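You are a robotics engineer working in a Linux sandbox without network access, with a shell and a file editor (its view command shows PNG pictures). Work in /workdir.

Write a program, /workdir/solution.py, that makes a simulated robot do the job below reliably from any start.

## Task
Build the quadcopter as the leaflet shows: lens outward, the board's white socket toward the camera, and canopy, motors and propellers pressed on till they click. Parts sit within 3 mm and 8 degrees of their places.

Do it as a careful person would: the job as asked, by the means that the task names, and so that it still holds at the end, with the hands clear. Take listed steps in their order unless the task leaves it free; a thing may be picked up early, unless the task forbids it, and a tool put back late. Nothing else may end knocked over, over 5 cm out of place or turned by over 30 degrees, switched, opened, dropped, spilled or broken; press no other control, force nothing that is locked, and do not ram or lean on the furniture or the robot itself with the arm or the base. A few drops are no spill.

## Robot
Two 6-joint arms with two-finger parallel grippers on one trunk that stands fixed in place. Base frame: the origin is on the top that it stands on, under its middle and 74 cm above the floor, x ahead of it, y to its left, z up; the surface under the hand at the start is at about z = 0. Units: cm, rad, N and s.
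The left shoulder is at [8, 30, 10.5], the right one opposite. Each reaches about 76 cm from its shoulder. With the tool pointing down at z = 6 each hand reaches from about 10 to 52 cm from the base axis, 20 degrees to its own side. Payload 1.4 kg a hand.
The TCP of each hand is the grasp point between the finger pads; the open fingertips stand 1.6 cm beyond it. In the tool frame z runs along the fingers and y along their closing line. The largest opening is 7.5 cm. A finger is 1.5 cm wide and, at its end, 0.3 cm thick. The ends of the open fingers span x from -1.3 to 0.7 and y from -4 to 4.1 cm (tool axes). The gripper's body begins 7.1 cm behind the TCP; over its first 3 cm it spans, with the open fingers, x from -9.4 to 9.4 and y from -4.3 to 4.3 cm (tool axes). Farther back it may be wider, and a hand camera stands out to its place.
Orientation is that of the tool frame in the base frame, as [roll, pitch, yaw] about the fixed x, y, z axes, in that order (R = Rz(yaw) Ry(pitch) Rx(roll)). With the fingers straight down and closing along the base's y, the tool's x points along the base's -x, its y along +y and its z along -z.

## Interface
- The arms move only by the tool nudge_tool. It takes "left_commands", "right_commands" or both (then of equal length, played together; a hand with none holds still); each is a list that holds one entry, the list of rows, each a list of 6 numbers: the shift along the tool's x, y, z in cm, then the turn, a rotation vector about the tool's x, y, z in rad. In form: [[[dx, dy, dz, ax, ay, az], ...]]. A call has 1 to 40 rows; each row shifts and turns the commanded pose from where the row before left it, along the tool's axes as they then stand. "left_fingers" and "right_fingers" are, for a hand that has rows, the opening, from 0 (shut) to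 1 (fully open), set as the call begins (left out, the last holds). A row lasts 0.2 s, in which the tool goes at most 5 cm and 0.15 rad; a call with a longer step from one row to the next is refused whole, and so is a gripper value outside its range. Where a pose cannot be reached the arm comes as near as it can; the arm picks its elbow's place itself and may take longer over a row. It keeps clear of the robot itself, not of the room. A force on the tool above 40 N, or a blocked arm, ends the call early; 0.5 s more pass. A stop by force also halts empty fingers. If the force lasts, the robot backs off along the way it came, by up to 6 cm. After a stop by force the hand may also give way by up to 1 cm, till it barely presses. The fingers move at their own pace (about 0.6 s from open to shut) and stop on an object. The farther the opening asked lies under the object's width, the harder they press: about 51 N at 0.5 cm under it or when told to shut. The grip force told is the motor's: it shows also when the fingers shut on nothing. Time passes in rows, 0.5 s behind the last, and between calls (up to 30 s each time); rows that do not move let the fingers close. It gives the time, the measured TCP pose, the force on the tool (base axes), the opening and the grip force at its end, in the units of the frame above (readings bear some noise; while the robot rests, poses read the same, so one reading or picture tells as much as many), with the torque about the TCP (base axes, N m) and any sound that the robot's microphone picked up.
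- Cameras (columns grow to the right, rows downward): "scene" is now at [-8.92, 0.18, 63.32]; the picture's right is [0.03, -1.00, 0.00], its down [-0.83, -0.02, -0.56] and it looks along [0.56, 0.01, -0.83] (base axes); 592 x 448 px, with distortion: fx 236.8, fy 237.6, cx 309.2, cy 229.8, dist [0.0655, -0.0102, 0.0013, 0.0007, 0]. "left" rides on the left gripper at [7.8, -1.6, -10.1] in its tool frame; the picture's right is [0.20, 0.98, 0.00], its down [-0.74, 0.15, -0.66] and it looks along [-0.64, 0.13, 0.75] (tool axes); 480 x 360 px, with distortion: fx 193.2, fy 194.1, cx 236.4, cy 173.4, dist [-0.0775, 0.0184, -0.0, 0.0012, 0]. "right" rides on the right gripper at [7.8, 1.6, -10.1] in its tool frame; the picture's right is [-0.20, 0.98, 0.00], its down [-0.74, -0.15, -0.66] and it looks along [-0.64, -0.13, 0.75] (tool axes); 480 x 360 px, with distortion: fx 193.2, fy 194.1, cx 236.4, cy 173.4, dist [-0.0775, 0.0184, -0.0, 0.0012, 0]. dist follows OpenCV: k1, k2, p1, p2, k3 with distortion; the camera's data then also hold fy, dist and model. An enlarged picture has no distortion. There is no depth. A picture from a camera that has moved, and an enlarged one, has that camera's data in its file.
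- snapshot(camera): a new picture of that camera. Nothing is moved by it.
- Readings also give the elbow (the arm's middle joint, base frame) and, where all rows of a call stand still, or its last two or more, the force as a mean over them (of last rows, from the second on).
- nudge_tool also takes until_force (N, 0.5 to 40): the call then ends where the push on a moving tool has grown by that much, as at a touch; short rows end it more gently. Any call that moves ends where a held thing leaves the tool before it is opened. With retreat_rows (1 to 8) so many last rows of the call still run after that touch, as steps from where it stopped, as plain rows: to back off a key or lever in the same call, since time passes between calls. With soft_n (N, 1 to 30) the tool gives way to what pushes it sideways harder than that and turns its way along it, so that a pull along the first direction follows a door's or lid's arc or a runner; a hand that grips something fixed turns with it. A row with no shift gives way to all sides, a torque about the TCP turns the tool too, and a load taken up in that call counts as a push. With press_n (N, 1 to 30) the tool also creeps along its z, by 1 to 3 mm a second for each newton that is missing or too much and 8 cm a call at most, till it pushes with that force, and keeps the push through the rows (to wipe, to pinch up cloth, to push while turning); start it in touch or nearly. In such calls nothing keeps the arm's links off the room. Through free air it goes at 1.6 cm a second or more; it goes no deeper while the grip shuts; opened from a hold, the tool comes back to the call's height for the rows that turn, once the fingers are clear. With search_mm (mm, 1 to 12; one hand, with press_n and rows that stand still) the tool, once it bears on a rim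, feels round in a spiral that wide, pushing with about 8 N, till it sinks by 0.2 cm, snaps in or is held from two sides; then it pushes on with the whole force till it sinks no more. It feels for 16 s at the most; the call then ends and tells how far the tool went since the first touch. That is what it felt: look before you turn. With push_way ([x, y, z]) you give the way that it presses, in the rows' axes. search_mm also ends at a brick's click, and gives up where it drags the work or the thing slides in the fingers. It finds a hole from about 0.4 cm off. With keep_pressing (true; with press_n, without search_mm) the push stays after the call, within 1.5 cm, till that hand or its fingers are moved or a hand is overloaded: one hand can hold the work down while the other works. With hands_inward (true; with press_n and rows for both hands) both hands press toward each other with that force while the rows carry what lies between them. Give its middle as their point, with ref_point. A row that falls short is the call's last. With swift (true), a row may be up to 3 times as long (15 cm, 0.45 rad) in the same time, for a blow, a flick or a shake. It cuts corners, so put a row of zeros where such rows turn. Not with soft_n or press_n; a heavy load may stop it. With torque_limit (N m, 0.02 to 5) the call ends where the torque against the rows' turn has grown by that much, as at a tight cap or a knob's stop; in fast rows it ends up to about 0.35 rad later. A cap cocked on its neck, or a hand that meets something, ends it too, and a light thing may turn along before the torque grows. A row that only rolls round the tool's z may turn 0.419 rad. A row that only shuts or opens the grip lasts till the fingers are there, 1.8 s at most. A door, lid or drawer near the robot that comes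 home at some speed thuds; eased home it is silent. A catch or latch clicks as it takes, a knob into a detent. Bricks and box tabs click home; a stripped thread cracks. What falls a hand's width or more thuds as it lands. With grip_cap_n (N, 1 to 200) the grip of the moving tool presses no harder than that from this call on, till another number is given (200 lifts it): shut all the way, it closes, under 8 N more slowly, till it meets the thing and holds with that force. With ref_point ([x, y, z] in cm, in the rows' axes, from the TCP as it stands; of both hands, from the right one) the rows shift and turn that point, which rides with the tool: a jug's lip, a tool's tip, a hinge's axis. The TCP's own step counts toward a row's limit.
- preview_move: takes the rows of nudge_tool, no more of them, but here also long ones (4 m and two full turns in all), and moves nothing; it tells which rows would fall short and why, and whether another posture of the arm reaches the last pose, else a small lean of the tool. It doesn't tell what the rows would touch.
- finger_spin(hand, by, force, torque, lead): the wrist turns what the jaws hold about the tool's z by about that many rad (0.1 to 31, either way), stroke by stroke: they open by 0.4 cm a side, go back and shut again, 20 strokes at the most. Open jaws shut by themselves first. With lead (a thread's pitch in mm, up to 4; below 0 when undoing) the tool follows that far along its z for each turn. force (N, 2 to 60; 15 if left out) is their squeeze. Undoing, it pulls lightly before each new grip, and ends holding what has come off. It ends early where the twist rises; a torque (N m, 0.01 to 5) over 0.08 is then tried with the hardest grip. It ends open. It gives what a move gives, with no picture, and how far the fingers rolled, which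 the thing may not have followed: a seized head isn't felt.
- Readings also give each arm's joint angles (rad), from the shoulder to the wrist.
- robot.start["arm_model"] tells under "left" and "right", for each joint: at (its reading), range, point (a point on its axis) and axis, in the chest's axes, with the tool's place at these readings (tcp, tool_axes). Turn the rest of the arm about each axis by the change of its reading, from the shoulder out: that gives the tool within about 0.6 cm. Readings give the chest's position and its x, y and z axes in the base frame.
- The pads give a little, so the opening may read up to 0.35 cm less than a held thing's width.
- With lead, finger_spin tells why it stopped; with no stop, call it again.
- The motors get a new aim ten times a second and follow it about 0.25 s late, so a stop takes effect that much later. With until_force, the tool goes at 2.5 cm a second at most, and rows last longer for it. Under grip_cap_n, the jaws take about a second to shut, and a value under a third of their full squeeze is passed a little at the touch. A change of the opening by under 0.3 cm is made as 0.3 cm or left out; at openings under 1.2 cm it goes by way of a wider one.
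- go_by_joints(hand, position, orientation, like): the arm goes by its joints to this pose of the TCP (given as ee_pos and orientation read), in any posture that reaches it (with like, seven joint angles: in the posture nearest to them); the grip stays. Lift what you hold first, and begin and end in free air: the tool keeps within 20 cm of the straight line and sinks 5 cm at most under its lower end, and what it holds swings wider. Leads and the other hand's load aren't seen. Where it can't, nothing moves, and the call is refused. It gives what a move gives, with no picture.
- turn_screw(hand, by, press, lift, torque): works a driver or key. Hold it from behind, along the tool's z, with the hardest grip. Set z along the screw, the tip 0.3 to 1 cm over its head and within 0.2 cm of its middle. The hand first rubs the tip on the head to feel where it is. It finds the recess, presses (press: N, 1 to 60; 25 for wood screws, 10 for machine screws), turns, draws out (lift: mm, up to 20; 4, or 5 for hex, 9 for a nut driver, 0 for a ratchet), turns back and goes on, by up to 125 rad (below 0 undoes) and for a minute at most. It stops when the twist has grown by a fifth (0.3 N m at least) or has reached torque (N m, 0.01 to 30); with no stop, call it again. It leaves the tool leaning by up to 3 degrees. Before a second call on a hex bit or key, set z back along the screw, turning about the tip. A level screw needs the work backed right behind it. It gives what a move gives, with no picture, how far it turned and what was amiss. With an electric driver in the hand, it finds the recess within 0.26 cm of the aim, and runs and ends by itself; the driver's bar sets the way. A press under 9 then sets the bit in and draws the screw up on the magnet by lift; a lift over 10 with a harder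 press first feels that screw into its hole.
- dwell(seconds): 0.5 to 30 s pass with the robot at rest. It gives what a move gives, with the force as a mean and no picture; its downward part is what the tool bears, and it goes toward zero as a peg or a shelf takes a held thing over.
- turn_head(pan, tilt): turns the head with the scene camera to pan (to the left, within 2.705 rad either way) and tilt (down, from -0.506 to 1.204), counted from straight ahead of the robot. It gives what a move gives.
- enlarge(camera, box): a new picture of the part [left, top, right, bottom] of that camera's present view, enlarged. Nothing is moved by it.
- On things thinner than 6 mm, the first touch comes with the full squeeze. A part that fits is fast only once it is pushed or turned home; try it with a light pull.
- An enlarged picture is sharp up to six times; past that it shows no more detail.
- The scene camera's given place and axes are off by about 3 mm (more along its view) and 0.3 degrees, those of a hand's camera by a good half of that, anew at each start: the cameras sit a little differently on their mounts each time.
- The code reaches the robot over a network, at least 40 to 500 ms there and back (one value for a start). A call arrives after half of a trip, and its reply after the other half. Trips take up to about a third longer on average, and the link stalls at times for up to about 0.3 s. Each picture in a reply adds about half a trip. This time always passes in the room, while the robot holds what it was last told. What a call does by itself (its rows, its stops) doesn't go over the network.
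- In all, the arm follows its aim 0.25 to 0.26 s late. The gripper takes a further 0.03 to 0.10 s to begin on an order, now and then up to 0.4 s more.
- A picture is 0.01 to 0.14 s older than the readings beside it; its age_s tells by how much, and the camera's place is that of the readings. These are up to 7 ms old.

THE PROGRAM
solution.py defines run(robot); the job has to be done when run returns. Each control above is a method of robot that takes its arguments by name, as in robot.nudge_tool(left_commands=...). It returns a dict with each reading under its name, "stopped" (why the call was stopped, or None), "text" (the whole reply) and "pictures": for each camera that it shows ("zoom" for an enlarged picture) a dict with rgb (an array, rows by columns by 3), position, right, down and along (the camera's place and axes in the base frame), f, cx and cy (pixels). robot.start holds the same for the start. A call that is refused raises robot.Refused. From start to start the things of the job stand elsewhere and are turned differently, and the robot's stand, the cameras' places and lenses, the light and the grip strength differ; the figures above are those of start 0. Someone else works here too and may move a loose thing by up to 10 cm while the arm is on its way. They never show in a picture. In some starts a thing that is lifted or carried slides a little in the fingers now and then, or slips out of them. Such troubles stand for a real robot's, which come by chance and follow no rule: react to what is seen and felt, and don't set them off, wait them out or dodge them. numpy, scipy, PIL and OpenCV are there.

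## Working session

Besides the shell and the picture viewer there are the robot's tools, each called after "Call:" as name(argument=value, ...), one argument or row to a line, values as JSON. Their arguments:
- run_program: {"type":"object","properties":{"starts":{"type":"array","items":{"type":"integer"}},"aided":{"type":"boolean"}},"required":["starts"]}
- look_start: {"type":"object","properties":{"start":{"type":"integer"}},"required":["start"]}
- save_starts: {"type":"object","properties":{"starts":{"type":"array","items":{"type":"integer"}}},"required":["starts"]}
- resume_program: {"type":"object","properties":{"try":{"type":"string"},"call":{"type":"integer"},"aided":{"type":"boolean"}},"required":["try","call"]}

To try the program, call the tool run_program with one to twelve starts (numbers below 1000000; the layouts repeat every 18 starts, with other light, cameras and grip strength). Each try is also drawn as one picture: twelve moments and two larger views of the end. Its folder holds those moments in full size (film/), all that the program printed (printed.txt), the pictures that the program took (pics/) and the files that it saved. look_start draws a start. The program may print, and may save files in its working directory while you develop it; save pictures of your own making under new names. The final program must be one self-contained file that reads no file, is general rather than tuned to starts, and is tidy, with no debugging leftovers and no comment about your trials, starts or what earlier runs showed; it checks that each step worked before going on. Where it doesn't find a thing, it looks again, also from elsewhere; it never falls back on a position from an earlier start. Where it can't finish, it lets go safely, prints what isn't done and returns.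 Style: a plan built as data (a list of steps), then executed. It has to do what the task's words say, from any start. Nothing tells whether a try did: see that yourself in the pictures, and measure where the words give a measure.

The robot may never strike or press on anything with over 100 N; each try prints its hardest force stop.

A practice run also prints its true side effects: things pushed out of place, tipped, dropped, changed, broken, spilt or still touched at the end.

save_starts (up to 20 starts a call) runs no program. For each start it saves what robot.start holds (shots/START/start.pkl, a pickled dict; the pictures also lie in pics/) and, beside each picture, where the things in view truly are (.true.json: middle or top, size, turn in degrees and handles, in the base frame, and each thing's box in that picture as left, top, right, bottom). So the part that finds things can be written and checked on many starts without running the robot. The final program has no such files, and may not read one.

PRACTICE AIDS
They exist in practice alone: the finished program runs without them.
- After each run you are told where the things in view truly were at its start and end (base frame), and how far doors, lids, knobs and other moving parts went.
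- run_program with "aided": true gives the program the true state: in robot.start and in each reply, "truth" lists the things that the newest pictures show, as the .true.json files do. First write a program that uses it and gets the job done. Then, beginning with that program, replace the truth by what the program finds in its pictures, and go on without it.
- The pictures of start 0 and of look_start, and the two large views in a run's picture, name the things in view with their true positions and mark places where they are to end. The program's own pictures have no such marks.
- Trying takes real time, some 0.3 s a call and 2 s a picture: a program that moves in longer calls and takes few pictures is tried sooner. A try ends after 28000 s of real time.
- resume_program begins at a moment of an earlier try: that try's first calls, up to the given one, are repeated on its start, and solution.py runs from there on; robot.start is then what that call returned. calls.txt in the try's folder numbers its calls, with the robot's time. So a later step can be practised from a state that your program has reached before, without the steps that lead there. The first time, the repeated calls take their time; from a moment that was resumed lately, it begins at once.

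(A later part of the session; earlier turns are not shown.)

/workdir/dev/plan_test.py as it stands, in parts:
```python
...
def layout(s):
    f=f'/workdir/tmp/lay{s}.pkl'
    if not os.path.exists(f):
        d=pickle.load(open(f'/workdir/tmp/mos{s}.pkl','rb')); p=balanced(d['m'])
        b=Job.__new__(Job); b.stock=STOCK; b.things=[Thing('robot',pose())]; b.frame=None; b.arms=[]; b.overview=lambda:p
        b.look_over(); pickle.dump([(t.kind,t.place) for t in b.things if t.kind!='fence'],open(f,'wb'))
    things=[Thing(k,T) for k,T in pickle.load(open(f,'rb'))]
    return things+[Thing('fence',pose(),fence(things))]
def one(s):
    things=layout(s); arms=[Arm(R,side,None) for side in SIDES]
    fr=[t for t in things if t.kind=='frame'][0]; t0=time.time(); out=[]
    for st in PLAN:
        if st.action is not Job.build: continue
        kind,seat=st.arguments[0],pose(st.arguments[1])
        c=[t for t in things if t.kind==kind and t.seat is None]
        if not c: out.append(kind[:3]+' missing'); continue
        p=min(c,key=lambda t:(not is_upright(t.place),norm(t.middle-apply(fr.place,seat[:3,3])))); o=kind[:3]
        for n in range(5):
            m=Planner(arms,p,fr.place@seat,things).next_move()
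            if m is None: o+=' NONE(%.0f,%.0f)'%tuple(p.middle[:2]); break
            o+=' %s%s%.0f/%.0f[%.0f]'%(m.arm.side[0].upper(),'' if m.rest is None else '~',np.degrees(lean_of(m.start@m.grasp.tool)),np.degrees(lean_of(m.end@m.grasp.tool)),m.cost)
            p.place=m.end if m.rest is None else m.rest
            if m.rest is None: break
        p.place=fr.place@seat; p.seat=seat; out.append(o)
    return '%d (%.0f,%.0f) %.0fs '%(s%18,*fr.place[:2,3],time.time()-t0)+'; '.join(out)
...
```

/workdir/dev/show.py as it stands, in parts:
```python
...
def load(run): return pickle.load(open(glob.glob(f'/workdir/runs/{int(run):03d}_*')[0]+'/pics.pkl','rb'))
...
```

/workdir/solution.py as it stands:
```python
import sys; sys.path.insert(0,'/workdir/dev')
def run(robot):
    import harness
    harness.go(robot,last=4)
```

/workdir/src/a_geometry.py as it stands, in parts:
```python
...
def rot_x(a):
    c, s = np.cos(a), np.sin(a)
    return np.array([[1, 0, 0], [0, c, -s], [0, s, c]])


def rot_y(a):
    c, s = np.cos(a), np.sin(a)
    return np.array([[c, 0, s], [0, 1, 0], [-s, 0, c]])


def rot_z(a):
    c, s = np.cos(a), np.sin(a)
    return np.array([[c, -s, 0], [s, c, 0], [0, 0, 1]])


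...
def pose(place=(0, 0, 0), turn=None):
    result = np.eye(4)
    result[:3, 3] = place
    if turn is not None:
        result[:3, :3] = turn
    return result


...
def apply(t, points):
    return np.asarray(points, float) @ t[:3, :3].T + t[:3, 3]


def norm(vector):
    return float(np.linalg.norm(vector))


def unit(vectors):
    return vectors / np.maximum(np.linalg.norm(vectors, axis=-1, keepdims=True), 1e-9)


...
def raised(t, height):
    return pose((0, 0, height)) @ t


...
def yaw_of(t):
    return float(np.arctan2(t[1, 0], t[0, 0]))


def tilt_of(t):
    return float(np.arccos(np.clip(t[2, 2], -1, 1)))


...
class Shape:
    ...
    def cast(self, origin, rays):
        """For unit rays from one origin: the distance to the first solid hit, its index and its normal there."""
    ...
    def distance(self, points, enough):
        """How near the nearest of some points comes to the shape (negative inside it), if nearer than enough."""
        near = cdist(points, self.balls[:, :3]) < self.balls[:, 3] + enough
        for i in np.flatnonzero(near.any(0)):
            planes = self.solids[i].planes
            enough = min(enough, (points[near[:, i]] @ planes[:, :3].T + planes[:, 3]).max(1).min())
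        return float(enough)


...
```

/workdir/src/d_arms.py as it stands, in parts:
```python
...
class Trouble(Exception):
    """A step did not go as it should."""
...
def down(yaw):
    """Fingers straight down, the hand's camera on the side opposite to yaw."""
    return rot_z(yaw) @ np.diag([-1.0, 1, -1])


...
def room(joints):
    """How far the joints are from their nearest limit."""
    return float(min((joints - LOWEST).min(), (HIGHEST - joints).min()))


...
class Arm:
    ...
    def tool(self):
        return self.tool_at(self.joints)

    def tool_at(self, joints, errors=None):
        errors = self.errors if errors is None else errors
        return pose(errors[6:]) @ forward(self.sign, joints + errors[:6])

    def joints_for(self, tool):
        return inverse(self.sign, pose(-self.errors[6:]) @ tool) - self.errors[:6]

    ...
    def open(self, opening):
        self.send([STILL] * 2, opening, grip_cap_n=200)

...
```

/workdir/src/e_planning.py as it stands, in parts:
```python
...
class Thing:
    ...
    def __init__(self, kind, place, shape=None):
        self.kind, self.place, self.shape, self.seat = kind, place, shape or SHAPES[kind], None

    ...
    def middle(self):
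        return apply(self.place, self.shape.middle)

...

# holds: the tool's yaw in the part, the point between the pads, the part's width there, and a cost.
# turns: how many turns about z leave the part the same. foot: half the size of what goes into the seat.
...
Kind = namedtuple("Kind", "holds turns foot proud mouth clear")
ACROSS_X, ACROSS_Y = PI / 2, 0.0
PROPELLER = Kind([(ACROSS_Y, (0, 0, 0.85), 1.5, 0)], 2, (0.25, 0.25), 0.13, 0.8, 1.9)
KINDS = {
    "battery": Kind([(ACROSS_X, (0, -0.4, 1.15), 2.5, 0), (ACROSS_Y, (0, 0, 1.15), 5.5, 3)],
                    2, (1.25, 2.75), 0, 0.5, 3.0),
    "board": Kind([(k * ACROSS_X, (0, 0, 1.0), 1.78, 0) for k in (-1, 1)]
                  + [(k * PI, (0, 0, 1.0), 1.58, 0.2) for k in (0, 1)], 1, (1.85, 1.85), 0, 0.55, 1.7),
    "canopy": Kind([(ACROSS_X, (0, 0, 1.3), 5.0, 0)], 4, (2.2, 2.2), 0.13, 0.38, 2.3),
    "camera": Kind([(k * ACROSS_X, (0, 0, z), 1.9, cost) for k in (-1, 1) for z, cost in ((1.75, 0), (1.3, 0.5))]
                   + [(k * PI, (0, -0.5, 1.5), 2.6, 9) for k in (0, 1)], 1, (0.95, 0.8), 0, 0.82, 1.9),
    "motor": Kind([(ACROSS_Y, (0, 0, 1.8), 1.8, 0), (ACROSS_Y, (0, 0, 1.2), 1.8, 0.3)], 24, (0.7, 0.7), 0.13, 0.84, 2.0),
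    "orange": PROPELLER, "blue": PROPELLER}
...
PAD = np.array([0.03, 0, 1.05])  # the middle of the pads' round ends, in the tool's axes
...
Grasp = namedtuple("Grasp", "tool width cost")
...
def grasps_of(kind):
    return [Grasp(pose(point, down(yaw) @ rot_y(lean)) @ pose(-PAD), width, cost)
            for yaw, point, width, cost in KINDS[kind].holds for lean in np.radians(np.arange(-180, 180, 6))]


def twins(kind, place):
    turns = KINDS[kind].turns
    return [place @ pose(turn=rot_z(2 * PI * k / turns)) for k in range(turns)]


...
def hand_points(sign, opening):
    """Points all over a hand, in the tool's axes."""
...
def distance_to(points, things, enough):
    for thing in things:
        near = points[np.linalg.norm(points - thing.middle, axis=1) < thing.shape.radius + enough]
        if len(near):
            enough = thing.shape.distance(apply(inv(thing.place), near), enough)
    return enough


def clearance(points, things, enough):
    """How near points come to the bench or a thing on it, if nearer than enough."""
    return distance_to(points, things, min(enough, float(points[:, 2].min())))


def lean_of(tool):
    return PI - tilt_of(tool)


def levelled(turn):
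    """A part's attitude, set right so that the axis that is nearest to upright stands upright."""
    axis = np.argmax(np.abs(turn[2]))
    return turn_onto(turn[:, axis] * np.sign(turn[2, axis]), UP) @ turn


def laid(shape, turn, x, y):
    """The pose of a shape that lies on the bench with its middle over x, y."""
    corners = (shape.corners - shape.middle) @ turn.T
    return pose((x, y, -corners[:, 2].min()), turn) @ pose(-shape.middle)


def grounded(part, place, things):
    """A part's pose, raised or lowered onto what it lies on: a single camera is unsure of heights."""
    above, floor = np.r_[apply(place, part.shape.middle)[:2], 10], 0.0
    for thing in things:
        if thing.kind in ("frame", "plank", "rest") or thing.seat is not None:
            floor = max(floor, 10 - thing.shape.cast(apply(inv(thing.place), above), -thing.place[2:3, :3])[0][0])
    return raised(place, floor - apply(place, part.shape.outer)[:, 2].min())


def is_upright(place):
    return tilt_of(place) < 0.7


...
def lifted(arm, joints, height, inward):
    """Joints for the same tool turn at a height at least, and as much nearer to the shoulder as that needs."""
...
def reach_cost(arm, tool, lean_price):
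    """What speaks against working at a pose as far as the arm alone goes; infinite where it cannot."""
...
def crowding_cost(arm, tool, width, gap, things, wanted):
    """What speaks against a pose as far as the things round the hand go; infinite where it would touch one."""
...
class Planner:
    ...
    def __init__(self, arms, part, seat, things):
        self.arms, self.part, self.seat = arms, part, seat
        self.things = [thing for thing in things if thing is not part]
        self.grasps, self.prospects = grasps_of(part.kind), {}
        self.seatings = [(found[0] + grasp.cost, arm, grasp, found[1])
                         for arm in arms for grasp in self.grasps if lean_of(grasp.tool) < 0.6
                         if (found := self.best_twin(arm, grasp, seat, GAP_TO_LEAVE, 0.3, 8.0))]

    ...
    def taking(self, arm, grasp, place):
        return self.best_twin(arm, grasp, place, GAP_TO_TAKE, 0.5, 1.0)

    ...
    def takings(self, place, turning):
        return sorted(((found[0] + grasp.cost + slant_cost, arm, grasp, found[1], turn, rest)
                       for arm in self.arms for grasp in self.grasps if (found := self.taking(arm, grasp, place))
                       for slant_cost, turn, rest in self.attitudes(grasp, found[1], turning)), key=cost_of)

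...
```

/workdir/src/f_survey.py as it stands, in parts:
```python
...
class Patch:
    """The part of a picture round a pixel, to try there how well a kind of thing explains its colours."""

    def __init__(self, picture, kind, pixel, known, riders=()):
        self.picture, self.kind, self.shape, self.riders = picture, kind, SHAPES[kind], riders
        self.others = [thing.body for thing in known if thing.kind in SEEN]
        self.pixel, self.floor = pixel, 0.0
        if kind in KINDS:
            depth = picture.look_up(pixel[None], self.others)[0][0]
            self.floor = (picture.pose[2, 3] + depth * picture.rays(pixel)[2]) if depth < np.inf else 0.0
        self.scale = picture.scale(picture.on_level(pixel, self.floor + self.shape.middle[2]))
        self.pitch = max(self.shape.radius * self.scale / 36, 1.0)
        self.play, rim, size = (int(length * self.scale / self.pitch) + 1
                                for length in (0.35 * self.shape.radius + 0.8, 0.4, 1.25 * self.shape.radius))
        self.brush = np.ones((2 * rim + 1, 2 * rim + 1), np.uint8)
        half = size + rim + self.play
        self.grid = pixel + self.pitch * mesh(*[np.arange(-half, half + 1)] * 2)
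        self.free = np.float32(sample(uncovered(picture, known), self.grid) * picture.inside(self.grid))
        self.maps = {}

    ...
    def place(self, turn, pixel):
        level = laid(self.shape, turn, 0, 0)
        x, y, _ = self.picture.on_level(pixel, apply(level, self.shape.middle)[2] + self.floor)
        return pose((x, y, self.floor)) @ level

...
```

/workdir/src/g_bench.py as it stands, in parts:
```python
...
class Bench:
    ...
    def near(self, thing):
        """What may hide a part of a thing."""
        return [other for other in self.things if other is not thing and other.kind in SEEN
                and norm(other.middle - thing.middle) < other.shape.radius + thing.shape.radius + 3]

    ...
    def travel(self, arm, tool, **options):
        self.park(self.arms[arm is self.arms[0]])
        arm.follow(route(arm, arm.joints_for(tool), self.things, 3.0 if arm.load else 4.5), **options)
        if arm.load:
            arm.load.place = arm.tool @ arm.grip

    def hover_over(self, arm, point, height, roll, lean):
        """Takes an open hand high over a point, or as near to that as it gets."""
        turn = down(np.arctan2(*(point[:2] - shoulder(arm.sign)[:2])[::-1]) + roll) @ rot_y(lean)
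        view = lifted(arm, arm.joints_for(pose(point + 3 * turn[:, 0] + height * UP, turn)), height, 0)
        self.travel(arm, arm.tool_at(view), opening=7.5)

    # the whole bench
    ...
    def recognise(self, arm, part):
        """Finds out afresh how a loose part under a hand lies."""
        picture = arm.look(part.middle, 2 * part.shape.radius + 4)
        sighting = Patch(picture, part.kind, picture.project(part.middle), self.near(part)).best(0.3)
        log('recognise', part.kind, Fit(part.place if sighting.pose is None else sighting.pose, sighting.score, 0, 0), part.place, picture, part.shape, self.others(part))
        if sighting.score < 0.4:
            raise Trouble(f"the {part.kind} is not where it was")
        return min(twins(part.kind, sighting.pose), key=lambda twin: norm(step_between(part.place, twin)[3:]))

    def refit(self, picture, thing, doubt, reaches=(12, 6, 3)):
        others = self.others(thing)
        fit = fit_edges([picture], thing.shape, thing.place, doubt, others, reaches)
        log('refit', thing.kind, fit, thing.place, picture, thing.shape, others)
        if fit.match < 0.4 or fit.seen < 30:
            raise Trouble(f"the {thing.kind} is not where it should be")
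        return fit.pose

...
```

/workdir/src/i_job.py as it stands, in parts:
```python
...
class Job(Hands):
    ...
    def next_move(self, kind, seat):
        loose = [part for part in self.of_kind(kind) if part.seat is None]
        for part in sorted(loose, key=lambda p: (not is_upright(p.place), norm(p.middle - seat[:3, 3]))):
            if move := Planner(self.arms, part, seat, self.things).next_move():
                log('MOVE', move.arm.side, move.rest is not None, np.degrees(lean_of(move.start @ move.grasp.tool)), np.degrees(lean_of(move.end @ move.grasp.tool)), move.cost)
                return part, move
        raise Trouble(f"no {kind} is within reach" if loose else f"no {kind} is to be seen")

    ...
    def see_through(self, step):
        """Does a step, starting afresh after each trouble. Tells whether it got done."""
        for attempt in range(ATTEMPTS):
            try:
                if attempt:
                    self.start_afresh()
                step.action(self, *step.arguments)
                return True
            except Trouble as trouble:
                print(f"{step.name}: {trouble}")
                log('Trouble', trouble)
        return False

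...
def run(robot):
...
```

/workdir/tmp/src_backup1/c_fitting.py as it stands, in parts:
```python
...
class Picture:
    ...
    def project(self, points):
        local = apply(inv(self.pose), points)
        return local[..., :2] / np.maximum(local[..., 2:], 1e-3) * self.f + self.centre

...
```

View /workdir/tmp/a.png

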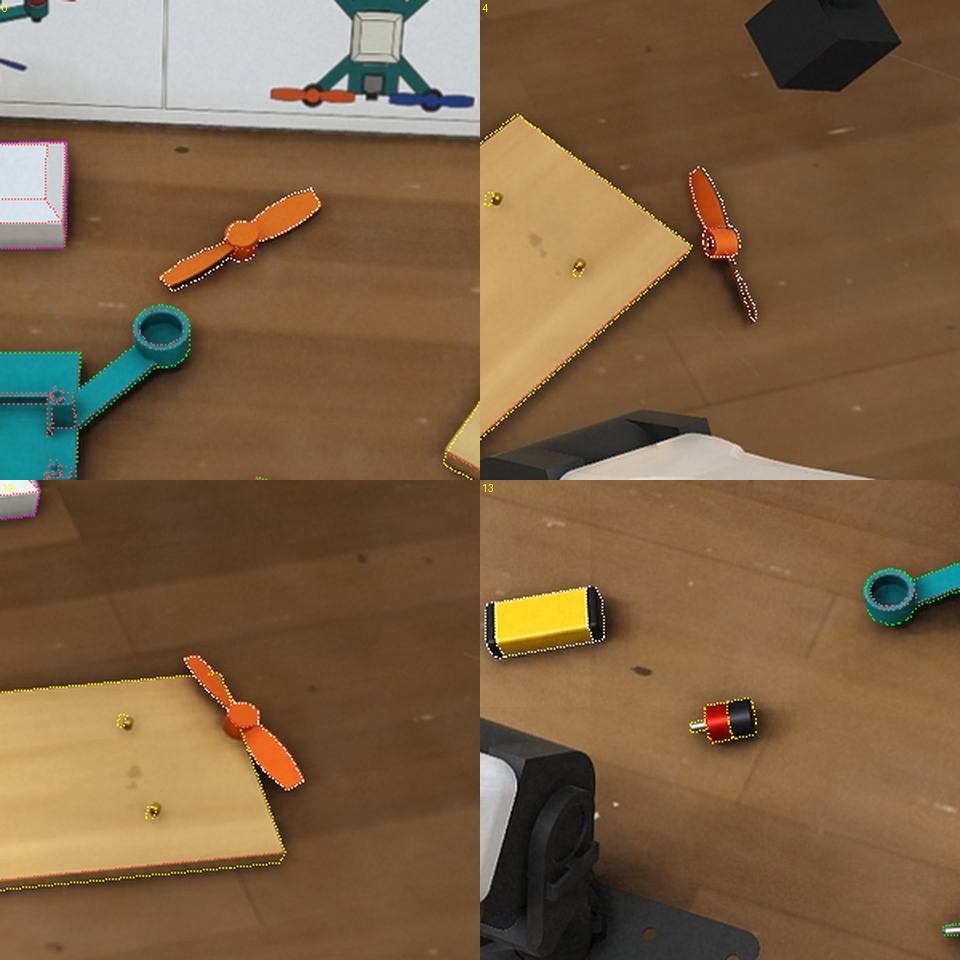

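```bash
cd /workdir; cat > tmp/t1.py <<'E'
import sys; sys.path.insert(0,'/workdir/dev')
from plan_test import *
for s in range(18):
    d=pickle.load(open(f'/workdir/tmp/mos{18+s}.pkl','rb')); things=layout(18+s); out=[]
    for t in d['truth']:
        if 'propeller' in t['name'] and 'board' not in t['name']:
            e=min([x for x in things if x.kind in PROPELLERS],key=lambda x:norm(x.middle-t['centre']))
            out.append('%s z%.1f t%d -> z%.1f t%.0f d%.1f'%(t['name'][0],t['centre'][2],t['tilt'],e.middle[2],np.degrees(tilt_of(e.place)),norm((e.middle-t['centre'])[:2])))
    print(s,' | '.join(out))
d=pickle.load(open(f'/workdir/tmp/mos30.pkl','rb'))
for t in d['truth']:
    if 'propeller' in t['name']: print(t)
E
python3 tmp/t1.py
```

```text
0 o z0.6 t0 -> z0.6 t1 d0.4 | b z0.6 t0 -> z0.6 t0 d0.4 | o z0.6 t0 -> z0.7 t16 d0.5 | b z1.5 t0 -> z1.5 t1 d0.4
1 o z0.6 t0 -> z0.6 t1 d0.6 | b z0.6 t0 -> z0.6 t1 d0.6 | o z0.6 t0 -> z0.6 t1 d0.6 | b z1.5 t0 -> z1.4 t1 d0.5
2 o z0.6 t0 -> z0.6 t1 d0.1 | b z1.5 t4 -> z1.5 t4 d0.2 | o z0.6 t0 -> z0.6 t1 d0.2 | b z0.6 t0 -> z0.6 t0 d0.1
3 o z1.5 t0 -> z1.5 t1 d0.4 | b z0.6 t0 -> z0.6 t0 d0.5 | o z0.6 t0 -> z0.6 t0 d0.3 | b z1.5 t0 -> z1.4 t0 d0.4
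4 o z0.8 t90 -> z0.8 t87 d0.6 | b z0.6 t0 -> z0.6 t1 d0.6 | o z0.6 t0 -> z0.6 t1 d0.6 | b z0.6 t0 -> z0.6 t1 d0.7
5 o z0.6 t0 -> z0.6 t1 d0.5 | b z0.6 t0 -> z0.6 t1 d0.5 | o z1.5 t1 -> z1.5 t2 d0.7 | b z0.6 t0 -> z0.6 t1 d0.5
6 o z0.6 t0 -> z0.6 t1 d0.4 | b z0.6 t0 -> z0.6 t1 d0.6 | o z0.6 t0 -> z0.6 t1 d0.5 | b z0.6 t0 -> z0.6 t1 d0.5
7 o z0.6 t0 -> z0.6 t1 d0.6 | b z0.6 t0 -> z0.6 t1 d0.6 | o z1.5 t0 -> z1.5 t1 d0.5 | b z0.6 t0 -> z0.6 t2 d0.6
8 o z0.6 t0 -> z0.6 t0 d0.3 | b z0.6 t0 -> z0.6 t1 d0.3 | o z0.6 t0 -> z0.6 t1 d0.2 | b z0.6 t0 -> z0.6 t0 d0.2
9 o z0.6 t0 -> z0.6 t0 d0.7 | b z0.6 t0 -> z0.6 t1 d0.3 | o z0.6 t0 -> z0.6 t1 d0.5 | b z1.5 t0 -> z1.4 t1 d0.5
10 o z0.6 t0 -> z0.6 t1 d1.0 | b z0.6 t0 -> z0.6 t1 d0.9 | o z0.6 t0 -> z0.6 t1 d0.8 | b z0.6 t0 -> z0.6 t2 d0.9
11 o z0.6 t0 -> z0.6 t1 d0.3 | b z0.6 t0 -> z0.6 t1 d0.2 | o z0.6 t0 -> z0.6 t1 d0.4 | b z0.6 t0 -> z0.6 t0 d0.2
12 o z1.5 t0 -> z0.6 t2 d0.7 | b z0.6 t0 -> z0.6 t1 d0.2 | o z0.6 t0 -> z0.6 t1 d0.2 | b z0.6 t0 -> z0.6 t2 d0.2
13 o z1.5 t0 -> z1.5 t1 d0.5 | b z0.6 t7 -> z0.6 t7 d0.5 | o z0.6 t0 -> z0.6 t1 d0.6 | b z0.6 t0 -> z0.6 t1 d0.4
14 o z0.6 t0 -> z0.6 t1 d1.0 | b z0.6 t0 -> z0.6 t1 d0.6 | o z0.6 t0 -> z0.6 t3 d0.7 | b z0.6 t0 -> z0.6 t2 d0.5
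15 o z0.6 t0 -> z0.6 t1 d0.6 | b z0.6 t6 -> z0.6 t5 d0.7 | o z0.6 t0 -> z0.6 t1 d0.7 | b z0.6 t0 -> z0.6 t1 d0.6
16 o z0.6 t0 -> z0.6 t1 d0.3 | b z0.6 t0 -> z0.6 t1 d0.3 | o z0.6 t0 -> z0.6 t1 d0.4 | b z0.6 t0 -> z0.6 t1 d0.4
17 o z1.3 t18 -> z1.3 t18 d0.8 | b z1.5 t0 -> z1.5 t1 d0.8 | o z0.6 t0 -> z0.6 t1 d0.5 | b z0.6 t0 -> z0.6 t0 d0.5
{'name': 'orange propeller', 'centre': [33.8, -36.0, 1.5], 'size': [8.8, 1.5, 1.1], 'yaw': 13.0, 'tilt': 0, 'foot_top_z': [0.9, 2.0]}
{'name': 'blue propeller', 'centre': [18.7, -19.2, 0.6], 'size': [8.8, 1.5, 1.1], 'yaw': 114.0, 'tilt': 0, 'foot_top_z': [0.0, 1.1]}
{'name': 'orange propeller', 'centre': [43.7, -7.5, 0.6], 'size': [8.8, 1.5, 1.1], 'yaw': -28.0, 'tilt': 0, 'foot_top_z': [0.0, 1.1]}
{'name': 'blue propeller', 'centre': [45.2, 1.4, 0.6], 'size': [8.8, 1.5, 1.1], 'yaw': 160.0, 'tilt': 0, 'foot_top_z': [0.0, 1.1]}
{'name': 'propeller board', 'centre': [33.0, -24.9, 0.8], 'size': [22.0, 11.0, 1.5], 'yaw': -96.0, 'tilt': 0, 'foot_top_z': [0.0, 1.5]}
```

```bash
cd /workdir; cat > tmp/t2.py <<'E'
import sys; sys.path.insert(0,'/workdir/dev')
from plan_test import *
arms=[Arm(R,side,None) for side in SIDES]
def why(s,x,y,level=False):
    things=layout(18+s); p=min([t for t in things if t.kind in KINDS],key=lambda t:norm(t.middle[:2]-(x,y)))
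    if level: p.place=laid(p.shape,levelled(p.place[:3,:3]),*p.middle[:2])
    oth=[t for t in things if t is not p]; print('==',s,p.kind,p.middle)
    for arm in arms:
        for g in grasps_of(p.kind):
            best=None
            for tw in twins(p.kind,p.place):
                T=tw@g.tool
                if T[2,2]>-0.7 or abs(T[2,1])>0.42: continue
                j=arm.joints_for(T); j2=arm.joints_for(raised(T,HOVER)); rc=reach_cost(arm,T,1)
                lim=lambda j:int(np.argmin(np.minimum(j-LOWEST,HIGHEST-j)))
                shut=apply(T,hand_points(arm.sign,round(g.width+1.6,1)))
                c=min([(distance_to(shut,[t],3),t.kind) for t in oth]+[(shut[:,2].min(),'bench')])
                o=(min(room(j),room(j2)),'%s lean %.0f yaw %.0f room %.2f(j%d) %.2f(j%d) rc %.1f cc %.1f %.2f %s'%(arm.side,np.degrees(lean_of(T)),np.degrees(yaw_of(T)),room(j),lim(j),room(j2),lim(j2),rc,crowding_cost(arm,T,g.width,.8,oth,.5),*c))
                if o[0]>-0.1 and g.cost==0: print(o[1])
why(13,18,26); why(4,23,-47); why(0,45,3,True)
E
python3 tmp/t2.py | awk '/==/{n=0} {n++; if(n<40)print}'
```

```text
== 13 motor [17.846 26.473  0.904]
left lean 19 yaw -62 room -0.05(j5) -0.05(j5) rc inf cc inf -0.17 bench
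left lean 16 yaw -61 room 0.06(j5) 0.06(j5) rc 2.3 cc inf -0.14 bench
left lean 0 yaw -59 room 0.01(j5) 0.01(j5) rc inf cc inf -2.33 robot
left lean 15 yaw -59 room 0.17(j5) 0.17(j3) rc 1.6 cc inf -0.14 robot
left lean 6 yaw -59 room 0.19(j5) 0.19(j5) rc 0.6 cc inf -2.47 robot
left lean 16 yaw -58 room 0.30(j5) 0.19(j3) rc 1.3 cc inf -0.52 robot
left lean 16 yaw -61 room -0.07(j5) -0.07(j5) rc inf cc inf -4.84 robot
left lean 12 yaw -59 room 0.28(j2) 0.23(j3) rc 0.3 cc inf -2.49 robot
left lean 19 yaw -56 room 0.39(j2) 0.20(j3) rc 1.3 cc inf -0.58 robot
left lean 19 yaw -62 room 0.19(j2) 0.23(j3) rc 1.5 cc inf -4.72 robot
left lean 18 yaw -59 room 0.25(j2) 0.23(j3) rc 0.3 cc inf -2.37 robot
left lean 23 yaw -54 room 0.37(j2) 0.21(j3) rc 1.3 cc inf -0.82 robot
left lean 23 yaw -64 room 0.16(j2) 0.20(j3) rc 1.7 cc inf -4.48 robot
left lean 24 yaw -59 room 0.23(j2) 0.23(j3) rc 0.5 cc inf -2.38 robot
left lean 28 yaw -53 room 0.34(j2) 0.22(j3) rc 1.3 cc inf -0.75 robot
left lean 28 yaw -66 room 0.14(j2) 0.18(j3) rc 1.9 cc inf -4.25 robot
left lean 30 yaw -59 room 0.22(j2) 0.24(j3) rc 0.7 cc inf -2.49 robot
left lean 33 yaw -51 room 0.32(j2) 0.23(j3) rc 1.4 cc inf -0.85 robot
left lean 33 yaw -68 room 0.13(j2) 0.19(j3) rc 2.1 cc inf -4.11 robot
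left lean 36 yaw -59 room 0.21(j2) 0.26(j3) rc 0.9 cc inf -2.39 robot
left lean 39 yaw -49 room 0.31(j2) 0.25(j3) rc 1.5 cc inf -0.93 robot
left lean 39 yaw -70 room 0.13(j2) 0.22(j3) rc 2.2 cc inf -4.14 robot
left lean 42 yaw -59 room 0.22(j2) 0.28(j3) rc 1.0 cc inf -2.31 robot
left lean 44 yaw -46 room 0.31(j2) 0.27(j3) rc 1.6 cc inf -1.17 bench
left lean 44 yaw -72 room 0.14(j2) 0.25(j2) rc 2.3 cc inf -3.90 robot
left lean 44 yaw 108 room 0.18(j2) 0.25(j3) rc 2.1 cc inf -4.06 robot
left lean 42 yaw 121 room 0.27(j2) 0.25(j3) rc 0.8 cc inf -2.28 robot
left lean 44 yaw 134 room 0.38(j2) 0.22(j3) rc 1.7 cc inf -0.23 bench
left lean 39 yaw 110 room 0.19(j2) 0.30(j1) rc 1.9 cc inf -3.78 robot
left lean 36 yaw 121 room 0.28(j2) 0.33(j3) rc 0.6 cc inf -2.04 robot
left lean 39 yaw 131 room 0.40(j2) 0.26(j3) rc 1.5 cc inf -0.24 bench
left lean 33 yaw 112 room 0.21(j2) 0.35(j1) rc 1.6 cc inf -3.27 robot
left lean 30 yaw 121 room 0.30(j2) 0.38(j3) rc 0.5 cc inf -1.69 robot
left lean 33 yaw 129 room 0.43(j2) 0.29(j3) rc 1.4 cc inf -0.23 bench
left lean 28 yaw 114 room 0.23(j2) 0.40(j2) rc 1.4 cc inf -3.04 robot
left lean 24 yaw 121 room 0.33(j2) 0.41(j3) rc 0.4 cc inf -1.40 robot
left lean 28 yaw 127 room 0.45(j2) 0.31(j3) rc 1.3 cc inf -0.22 bench
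left lean 23 yaw 116 room 0.27(j2) 0.43(j2) rc 1.2 cc inf -3.85 robot
== 4 orange [ 23.465 -47.493   0.779]
== 0 orange [44.507  2.533  0.551]
left lean 42 yaw 132 room 1.13(j2) 1.21(j2) rc 1.5 cc inf -0.02 frame
left lean 36 yaw 132 room 1.25(j3) 1.10(j3) rc 1.3 cc inf 0.16 bench
left lean 30 yaw 132 room 1.06(j3) 0.92(j3) rc 1.2 cc 2.5 0.17 bench
left lean 24 yaw 132 room 0.88(j3) 0.74(j3) rc 1.1 cc 1.9 0.18 bench
left lean 18 yaw 132 room 0.69(j3) 0.55(j3) rc 1.0 cc 1.8 0.20 bench
left lean 12 yaw 132 room 0.50(j3) 0.34(j3) rc 1.0 cc 1.6 0.23 bench
left lean 6 yaw 132 room 0.27(j3) 0.07(j3) rc 1.9 cc 1.4 0.26 bench
```

```bash
cd /workdir; python3 - <<'E'
def sub(p,a,b,n=1):
    s=open(p).read(); assert s.count(a)>=1,(p,a); open(p,'w').write(s.replace(a,b))
p='src/e_planning.py'
sub(p,'''# holds: the tool's yaw in the part, the point''','''# holds: the tool's turn in the part, the point''')
sub(p,'''ACROSS_X, ACROSS_Y = PI / 2, 0.0
''','''ACROSS_X, ACROSS_Y, ACROSS_Z = down(PI / 2), down(0), rot_x(PI / 2)
HALF_TURN = rot_z(PI)
''')
sub(p,'''    "board": Kind([(k * ACROSS_X, (0, 0, 1.0), 1.78, 0) for k in (-1, 1)]
                  + [(k * PI, (0, 0, 1.0), 1.58, 0.2) for k in (0, 1)], 1, (1.85, 1.85), 0, 0.55, 1.7),''',
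'''    "board": Kind([(ACROSS_X, (0, 0, 1.0), 1.78, 0), (ACROSS_Y, (0, 0, 1.0), 1.58, 0.2)], 1, (1.85, 1.85), 0, 0.55, 1.7),''')
sub(p,'''    "camera": Kind([(k * ACROSS_X, (0, 0, z), 1.9, cost) for k in (-1, 1) for z, cost in ((1.75, 0), (1.3, 0.5))]
                   + [(k * PI, (0, -0.5, 1.5), 2.6, 9) for k in (0, 1)], 1, (0.95, 0.8), 0, 0.82, 1.9),
    "motor": Kind([(ACROSS_Y, (0, 0, 1.8), 1.8, 0), (ACROSS_Y, (0, 0, 1.2), 1.8, 0.3)], 24, (0.7, 0.7), 0.13, 0.84, 2.0),''',
'''    "camera": Kind([(ACROSS_X, (0, 0, 1.75), 1.9, 0), (ACROSS_X, (0, 0, 1.3), 1.9, 0.5), (ACROSS_Y, (0, -0.5, 1.5), 2.6, 9)],
                   1, (0.95, 0.8), 0, 0.82, 1.9),
    "motor": Kind([(ACROSS_Y, (0, 0, 1.8), 1.8, 0), (ACROSS_Y, (0, 0, 1.2), 1.8, 0.3), (ACROSS_Z, (0, 0, 1.5), 3.0, 3)],
                  24, (0.7, 0.7), 0.13, 0.84, 2.0),''')
sub(p,'''HALF_TURN = rot_z(PI)
''','')
sub(p,'''    return [Grasp(pose(point, down(yaw) @ rot_y(lean)) @ pose(-PAD), width, cost)
            for yaw, point, width, cost in KINDS[kind].holds for lean in np.radians(np.arange(-180, 180, 6))]''',
'''    rolls = (0, PI) if KINDS[kind].turns == 1 else (0,)
    return [Grasp(pose(point, turn @ rot_z(roll) @ rot_y(lean)) @ pose(-PAD), width, cost)
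            for turn, point, width, cost in KINDS[kind].holds
            for roll in rolls for lean in np.radians(np.arange(-180, 180, 6))]''')
s=open(p).read(); a=s.index('def grounded'); b=s.index('def is_upright')
s=s[:a]+'''def grounded(part, place, things):
    """A part's pose, raised or lowered onto what it lies on: a single camera is unsure of heights."""
    points = apply(place, part.shape.corners)
    above, lift = points.mean(0) + 1000 * UP, -points[:, 2].min()
    for thing in things:
        if thing.kind in ("frame", "plank", "rest") or thing.seat is not None:
            depth = thing.shape.cast(apply(inv(thing.place), above), unit(points - above) @ thing.place[:3, :3])[0]
            lift = max(lift, (np.linalg.norm(points - above, axis=1) - depth).max())
    return raised(place, lift)


'''+s[b:]
open(p,'w').write(s)

p='src/f_survey.py'
sub(p,'''    def __init__(self, picture, kind, pixel, known, riders=()):''','''    def __init__(self, picture, kind, pixel, known, riders=(), floor=None):''')
sub(p,'''        self.pixel, self.floor = pixel, 0.0
        if kind in KINDS:
''','''        self.pixel, self.floor = pixel, floor or 0.0
        if kind in KINDS and floor is None:
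''')
p='src/g_bench.py'
sub(p,'''        sighting = Patch(picture, part.kind, picture.project(part.middle), self.near(part)).best(0.3)
''','''        floor = part.place[2, 3] - laid(part.shape, levelled(part.place[:3, :3]), 0, 0)[2, 3]
        sighting = Patch(picture, part.kind, picture.project(part.middle), self.near(part), floor=floor).best(0.3)
''')
sub(p,'''        view = lifted(arm, arm.joints_for(pose(point + 3 * turn[:, 0] + height * UP, turn)), height, 0)
        self.travel(arm, arm.tool_at(view), opening=7.5)
''','''        wanted = arm.joints_for(pose(point + 3 * turn[:, 0] + height * UP, turn))
        for inward, rise in itertools.product((0, 4, 8), (0, 5, 10)):
            view = arm.tool_at(lifted(arm, wanted, height + rise, inward))
            if clearance(apply(view, hand_points(arm.sign, 7.5)), self.things, 2.0) > 1.5:
                return self.travel(arm, view, opening=7.5)
        raise Trouble(f"there is no room for the {arm.side} hand to look")
''')
sub(p,'''    def refit(self, picture,''','''    def inspect(self, part):
        arm = self.arms[int(part.middle[1] < 0)]
        self.hover_over(arm, part.middle, 7, 0, 0)
        part.place = grounded(part, self.recognise(arm, part), self.near(part))

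    def refit(self, picture,''')
p='src/i_job.py'
sub(p,'''        for part in sorted(loose, key=lambda p: (not is_upright(p.place), norm(p.middle - seat[:3, 3]))):
            if move''','''        loose.sort(key=lambda p: (not is_upright(p.place), norm(p.middle - seat[:3, 3])))
        for look_closer, part in itertools.product((False, True), loose):
            if look_closer:
                self.inspect(part)
            if move''')
E
sed -i 's/^def one(s):/def one(s,only=None):/' dev/plan_test.py
rm tmp/lay*.pkl; export OMP_NUM_THREADS=1 OPENBLAS_NUM_THREADS=1; time python3 dev/plan_test.py 12 13 17 2; python3 tmp/t1.py 2>&1 | head -18
```

```text
12 (25,-3) 16s bat L6/6[2]; boa L0/0[3]; can R12/12[2]; cam L6/6[1]; mot R~30/37[8] R0/0[2]; mot L~42/37[6] L0/0[1]; mot L~24/43[8] L0/0[1]; mot L~42/37[6] L0/0[1]; ora R1/0[3]; blu L12/12[5]; ora R2/0[3]; blu R1/0[2]
13 (33,15) 136s bat L6/6[1]; boa L0/0[2]; can L24/24[3]; cam L24/24[4]; mot L~0/0[9] L~42/37[5] L0/0[1]; mot L~0/0[6] L~42/37[5] L0/0[1]; mot L~18/18[9] R~42/37[8] L0/0[1]; mot L~42/37[6] L0/0[1]; ora L1/0[2]; blu L7/0[3]; ora L12/12[5]; blu R~6/6[9] L0/0[2]
17 (31,9) 56s bat L6/6[1]; boa L0/0[2]; can R12/12[2]; cam L~0/0[4] L12/12[2]; mot L~0/0[6] L~42/37[5] L0/0[1]; mot R~42/37[6] L0/0[1]; mot L~24/43[11] L0/0[2]; mot L~42/37[6] L0/0[1]; ora L18/0[3]; blu L0/0[3]; ora L1/0[4]; blu R31/30[8]
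2 (17,-3) 77s bat L6/6[1]; boa L0/0[2]; can R0/0[1]; cam L0/0[1]; mot R~0/0[7] L~42/37[6] R0/0[1]; mot R~30/43[7] L0/0[1]; mot L~42/37[6] L0/0[1]; mot L~30/43[7] L0/0[1]; ora R1/0[2]; blu R0/0[4]; ora R6/6[3]; blu R4/0[2]
0 o z0.6 t0 -> z0.6 t1 d0.4 | b z0.6 t0 -> z0.6 t0 d0.4 | o z0.6 t0 -> z0.7 t16 d0.5 | b z1.5 t0 -> z1.5 t1 d0.4
1 o z0.6 t0 -> z0.6 t1 d0.6 | b z0.6 t0 -> z0.6 t1 d0.6 | o z0.6 t0 -> z0.6 t1 d0.6 | b z1.5 t0 -> z1.4 t1 d0.5
2 o z0.6 t0 -> z0.6 t1 d0.1 | b z1.5 t4 -> z1.5 t4 d0.2 | o z0.6 t0 -> z0.6 t1 d0.2 | b z0.6 t0 -> z0.6 t0 d0.1
3 o z1.5 t0 -> z1.5 t1 d0.4 | b z0.6 t0 -> z0.6 t0 d0.5 | o z0.6 t0 -> z0.6 t0 d0.3 | b z1.5 t0 -> z1.4 t0 d0.4
4 o z0.8 t90 -> z0.8 t87 d0.6 | b z0.6 t0 -> z0.6 t1 d0.6 | o z0.6 t0 -> z0.6 t1 d0.6 | b z0.6 t0 -> z0.6 t1 d0.7
5 o z0.6 t0 -> z0.6 t1 d0.5 | b z0.6 t0 -> z0.6 t1 d0.5 | o z1.5 t1 -> z1.5 t2 d0.7 | b z0.6 t0 -> z0.6 t1 d0.5
6 o z0.6 t0 -> z0.6 t1 d0.4 | b z0.6 t0 -> z0.6 t1 d0.6 | o z0.6 t0 -> z0.6 t1 d0.5 | b z0.6 t0 -> z0.6 t1 d0.5
7 o z0.6 t0 -> z0.6 t1 d0.6 | b z0.6 t0 -> z0.6 t1 d0.6 | o z1.5 t0 -> z1.5 t1 d0.5 | b z0.6 t0 -> z0.6 t2 d0.6
8 o z0.6 t0 -> z0.6 t0 d0.3 | b z0.6 t0 -> z0.6 t1 d0.3 | o z0.6 t0 -> z0.6 t1 d0.2 | b z0.6 t0 -> z0.6 t0 d0.2
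9 o z0.6 t0 -> z0.6 t0 d0.7 | b z0.6 t0 -> z0.6 t1 d0.3 | o z0.6 t0 -> z0.6 t1 d0.5 | b z1.5 t0 -> z1.4 t1 d0.5
10 o z0.6 t0 -> z0.6 t1 d1.0 | b z0.6 t0 -> z0.6 t1 d0.9 | o z0.6 t0 -> z0.6 t1 d0.8 | b z0.6 t0 -> z0.6 t2 d0.9
11 o z0.6 t0 -> z0.6 t1 d0.3 | b z0.6 t0 -> z0.6 t1 d0.2 | o z0.6 t0 -> z0.6 t1 d0.4 | b z0.6 t0 -> z0.6 t0 d0.2
12 o z1.5 t0 -> z1.5 t2 d0.7 | b z0.6 t0 -> z0.6 t1 d0.2 | o z0.6 t0 -> z0.6 t1 d0.2 | b z0.6 t0 -> z0.6 t2 d0.2
13 o z1.5 t0 -> z1.5 t1 d0.5 | b z0.6 t7 -> z0.7 t7 d0.5 | o z0.6 t0 -> z0.6 t1 d0.6 | b z0.6 t0 -> z0.6 t1 d0.4
14 o z0.6 t0 -> z0.6 t1 d1.0 | b z0.6 t0 -> z0.6 t1 d0.6 | o z0.6 t0 -> z0.6 t3 d0.7 | b z0.6 t0 -> z0.6 t2 d0.5
15 o z0.6 t0 -> z0.6 t1 d0.6 | b z0.6 t6 -> z0.8 t5 d0.7 | o z0.6 t0 -> z0.6 t1 d0.7 | b z0.6 t0 -> z0.6 t1 d0.6
16 o z0.6 t0 -> z0.6 t1 d0.3 | b z0.6 t0 -> z0.6 t1 d0.3 | o z0.6 t0 -> z0.6 t1 d0.4 | b z0.6 t0 -> z0.6 t1 d0.4
17 o z1.3 t18 -> z1.3 t18 d0.8 | b z1.5 t0 -> z1.5 t1 d0.8 | o z0.6 t0 -> z0.6 t1 d0.5 | b z0.6 t0 -> z0.6 t0 d0.5
real	3m10.635s
user	5m28.898s
sys	0m1.035s
```

```bash
cd /workdir; grep -n "def inspect" -A4 src/g_bench.py; grep -n "look_closer" src/i_job.py; cat > dev/build.py <<'E'
"""Joins src/*.py into solution.py, without the log(...) lines."""
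import glob,re,sys,subprocess
HEAD='''"""Builds the quadcopter of the leaflet with two arms.

The scene camera finds the parts by fitting their shapes to its pictures. Each hand's camera then learns its arm's
errors, and guides the hand as it takes a part, stands it up or hands it on if need be, and puts it in its seat.
"""
'''
parts=[]
for f in sorted(glob.glob('/workdir/src/*.py')):
    parts.append(''.join(l for l in open(f) if not re.match(r'\s*log\(',l)).strip('\n'))
text=HEAD+'\n\n\n'.join(parts)+'\n'
compile(text,'solution.py','exec'); assert not re.search(r'(?<![.\w])log\(',text)
out=sys.argv[1] if len(sys.argv)>1 else '/workdir/solution.py'
open(out,'w').write(text); print(out,len(text.splitlines()),'lines; longest',max(map(len,text.splitlines())))
E
python3 dev/build.py tmp/sol.py
export OMP_NUM_THREADS=1 OPENBLAS_NUM_THREADS=1; cat > tmp/t3.py <<'E'
import sys; sys.path.insert(0,'/workdir/dev')
from plan_test import *
import cProfile,pstats
cProfile.run('print(one(20))','/tmp/prof'); pstats.Stats('/tmp/prof').sort_stats('cumtime').print_stats(22)
E
python3 tmp/t3.py | cut -c1-150 | grep -v '^$'
```

```text
155:    def inspect(self, part):
156-        arm = self.arms[int(part.middle[1] < 0)]
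157-        self.hover_over(arm, part.middle, 7, 0, 0)
158-        part.place = grounded(part, self.recognise(arm, part), self.near(part))
159-
16:        for look_closer, part in itertools.product((False, True), loose):
17:            if look_closer:
tmp/sol.py 1789 lines; longest 137
2 (17,-3) 81s bat L6/6[1]; boa L0/0[2]; can R0/0[1]; cam L0/0[1]; mot R~0/0[7] L~42/37[6] R0/0[1]; mot R~30/43[7] L0/0[1]; mot L~42/37[6] L0/0[1]; mot
Mon Dec 28 12:51:17 2026    /tmp/prof
         28574040 function calls (28530971 primitive calls) in 81.288 seconds
   Ordered by: cumulative time
   List reduced from 222 to 22 due to restriction <22>
   ncalls  tottime  percall  cumtime  percall filename:lineno(function)
        1    0.000    0.000   81.288   81.288 {built-in method builtins.exec}
        1    0.000    0.000   81.288   81.288 <string>:1(<module>)
        1    0.002    0.002   81.288   81.288 /workdir/dev/plan_test.py:16(one)
    16273    0.739    0.000   76.717    0.005 /workdir/src/e_planning.py:217(best_twin)
16367/3016    0.264    0.000   75.847    0.025 /workdir/src/e_planning.py:182(cheapest)
       17    0.001    0.000   69.321    4.078 /workdir/src/e_planning.py:210(next_move)
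       18    0.024    0.001   68.841    3.825 /workdir/src/e_planning.py:273(set_down)
    15503    0.026    0.000   64.876    0.004 /workdir/src/e_planning.py:224(taking)
31028/1310    0.144    0.000   64.533    0.049 {built-in method builtins.sorted}
       42    0.000    0.000   64.517    1.536 /workdir/src/e_planning.py:260(takings)
      876    0.043    0.000   64.516    0.074 /workdir/src/e_planning.py:261(<genexpr>)
    22629    1.539    0.000   62.844    0.003 /workdir/src/e_planning.py:172(crowding_cost)
    22229    0.157    0.000   62.116    0.003 /workdir/src/e_planning.py:218(crowding)
    43837    9.452    0.000   59.045    0.001 /workdir/src/e_planning.py:74(distance_to)
      400    0.004    0.000   58.895    0.147 /workdir/src/e_planning.py:275(landing)
    40477    0.090    0.000   58.022    0.001 /workdir/src/e_planning.py:82(clearance)
      211    0.003    0.000   58.006    0.275 /workdir/src/e_planning.py:265(prospect)
   159269    7.306    0.000   25.813    0.000 /workdir/src/a_geometry.py:153(distance)
  1696640   24.448    0.000   24.448    0.000 {method 'reduce' of 'numpy.ufunc' objects}
       17    0.008    0.000   11.959    0.703 /workdir/src/e_planning.py:202(__init__)
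   383083    0.579    0.000   10.405    0.000 /workdir/src/e_planning.py:159(reach_cost)
```

```bash
cd /workdir; cat > dev/ed.py <<'E'
import glob
def path(c): return glob.glob(f'/workdir/src/{c}_*.py')[0]
def sub(c,a,b):
    p=path(c); s=open(p).read(); assert s.count(a)==1,(p,s.count(a),a); open(p,'w').write(s.replace(a,b))
def between(c,a,b,new):
    p=path(c); s=open(p).read(); i=s.index(a); j=s.index(b,i) if b else len(s); open(p,'w').write(s[:i]+new+s[j:])
E
python3 - <<'E'
import sys; sys.path.insert(0,'dev')
from ed import *
sub('e','''        return sorted(((found[0] + grasp.cost + slant_cost, arm, grasp, found[1], turn, rest)
                       for arm in self.arms for grasp in self.grasps if (found := self.taking(arm, grasp, place))
''','''        grasps = [grasp for grasp in self.grasps if not turning or abs(grasp.tool[2, 1]) < 0.5]
        return sorted(((found[0] + grasp.cost + slant_cost, arm, grasp, found[1], turn, rest)
                       for arm in self.arms for grasp in grasps if (found := self.taking(arm, grasp, place))
''')
sub('e','''    for thing in things:
        near = points[np.linalg.norm(points - thing.middle, axis=1) < thing.shape.radius + enough]
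        if len(near):
            enough = thing.shape.distance(apply(inv(thing.place), near), enough)
    return enough
''','''    ranges = cdist(np.reshape([thing.middle for thing in things], (-1, 3)), points)
    for thing, far in zip(things, ranges):
        if (near := far < thing.shape.radius + enough).any():
            enough = thing.shape.distance(apply(inv(thing.place), points[near]), enough)
    return enough
''')
sub('a','''        near = cdist(points, self.balls[:, :3]) < self.balls[:, 3] + enough
        for i in np.flatnonzero(near.any(0)):
            planes = self.solids[i].planes
            enough = min(enough, (points[near[:, i]] @ planes[:, :3].T + planes[:, 3]).max(1).min())
''','''        near = cdist(self.balls[:, :3], points) < self.balls[:, 3:] + enough
        for i in np.flatnonzero(near.any(1)):
            planes = self.solids[i].planes
            enough = min(enough, (planes[:, :3] @ points[near[i]].T + planes[:, 3:]).max(0).min())
''')
sub('i','''            except Trouble as trouble:
                print(f"{step.name}: {trouble}")
                log('Trouble', trouble)''','''            except (Trouble, self.robot.Refused, ValueError, LookupError, cv2.error) as trouble:
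                print(f"{step.name}: {trouble}")
                log('Trouble', trouble, '' if isinstance(trouble, Trouble) else __import__('traceback').format_exc())''')
E
export OMP_NUM_THREADS=1 OPENBLAS_NUM_THREADS=1; time python3 dev/plan_test.py 2 13
cat > solution.py <<'E'
import os
os.environ['OMP_NUM_THREADS']=os.environ['OPENBLAS_NUM_THREADS']='1'
import sys; sys.path.insert(0,'/workdir/dev')
def run(robot):
    import harness
    harness.go(robot)
E
```

```text
2 (17,-3) 18s bat L6/6[1]; boa L0/0[2]; can R0/0[1]; cam L0/0[1]; mot R~0/0[7] L~42/37[6] R0/0[1]; mot R~30/43[7] L0/0[1]; mot L~42/37[6] L0/0[1]; mot L~30/43[7] L0/0[1]; ora R1/0[2]; blu R0/0[4]; ora R6/6[3]; blu R4/0[2]
13 (33,15) 30s bat L6/6[1]; boa L0/0[2]; can L24/24[3]; cam L24/24[4]; mot L~0/0[9] L~42/37[5] L0/0[1]; mot L~0/0[6] L~42/37[5] L0/0[1]; mot L~18/18[9] R~42/37[8] L0/0[1]; mot L~42/37[6] L0/0[1]; ora L1/0[2]; blu L7/0[3]; ora L12/12[5]; blu R~6/6[9] L0/0[2]
real	0m30.617s
user	0m47.988s
sys	0m0.180s
```

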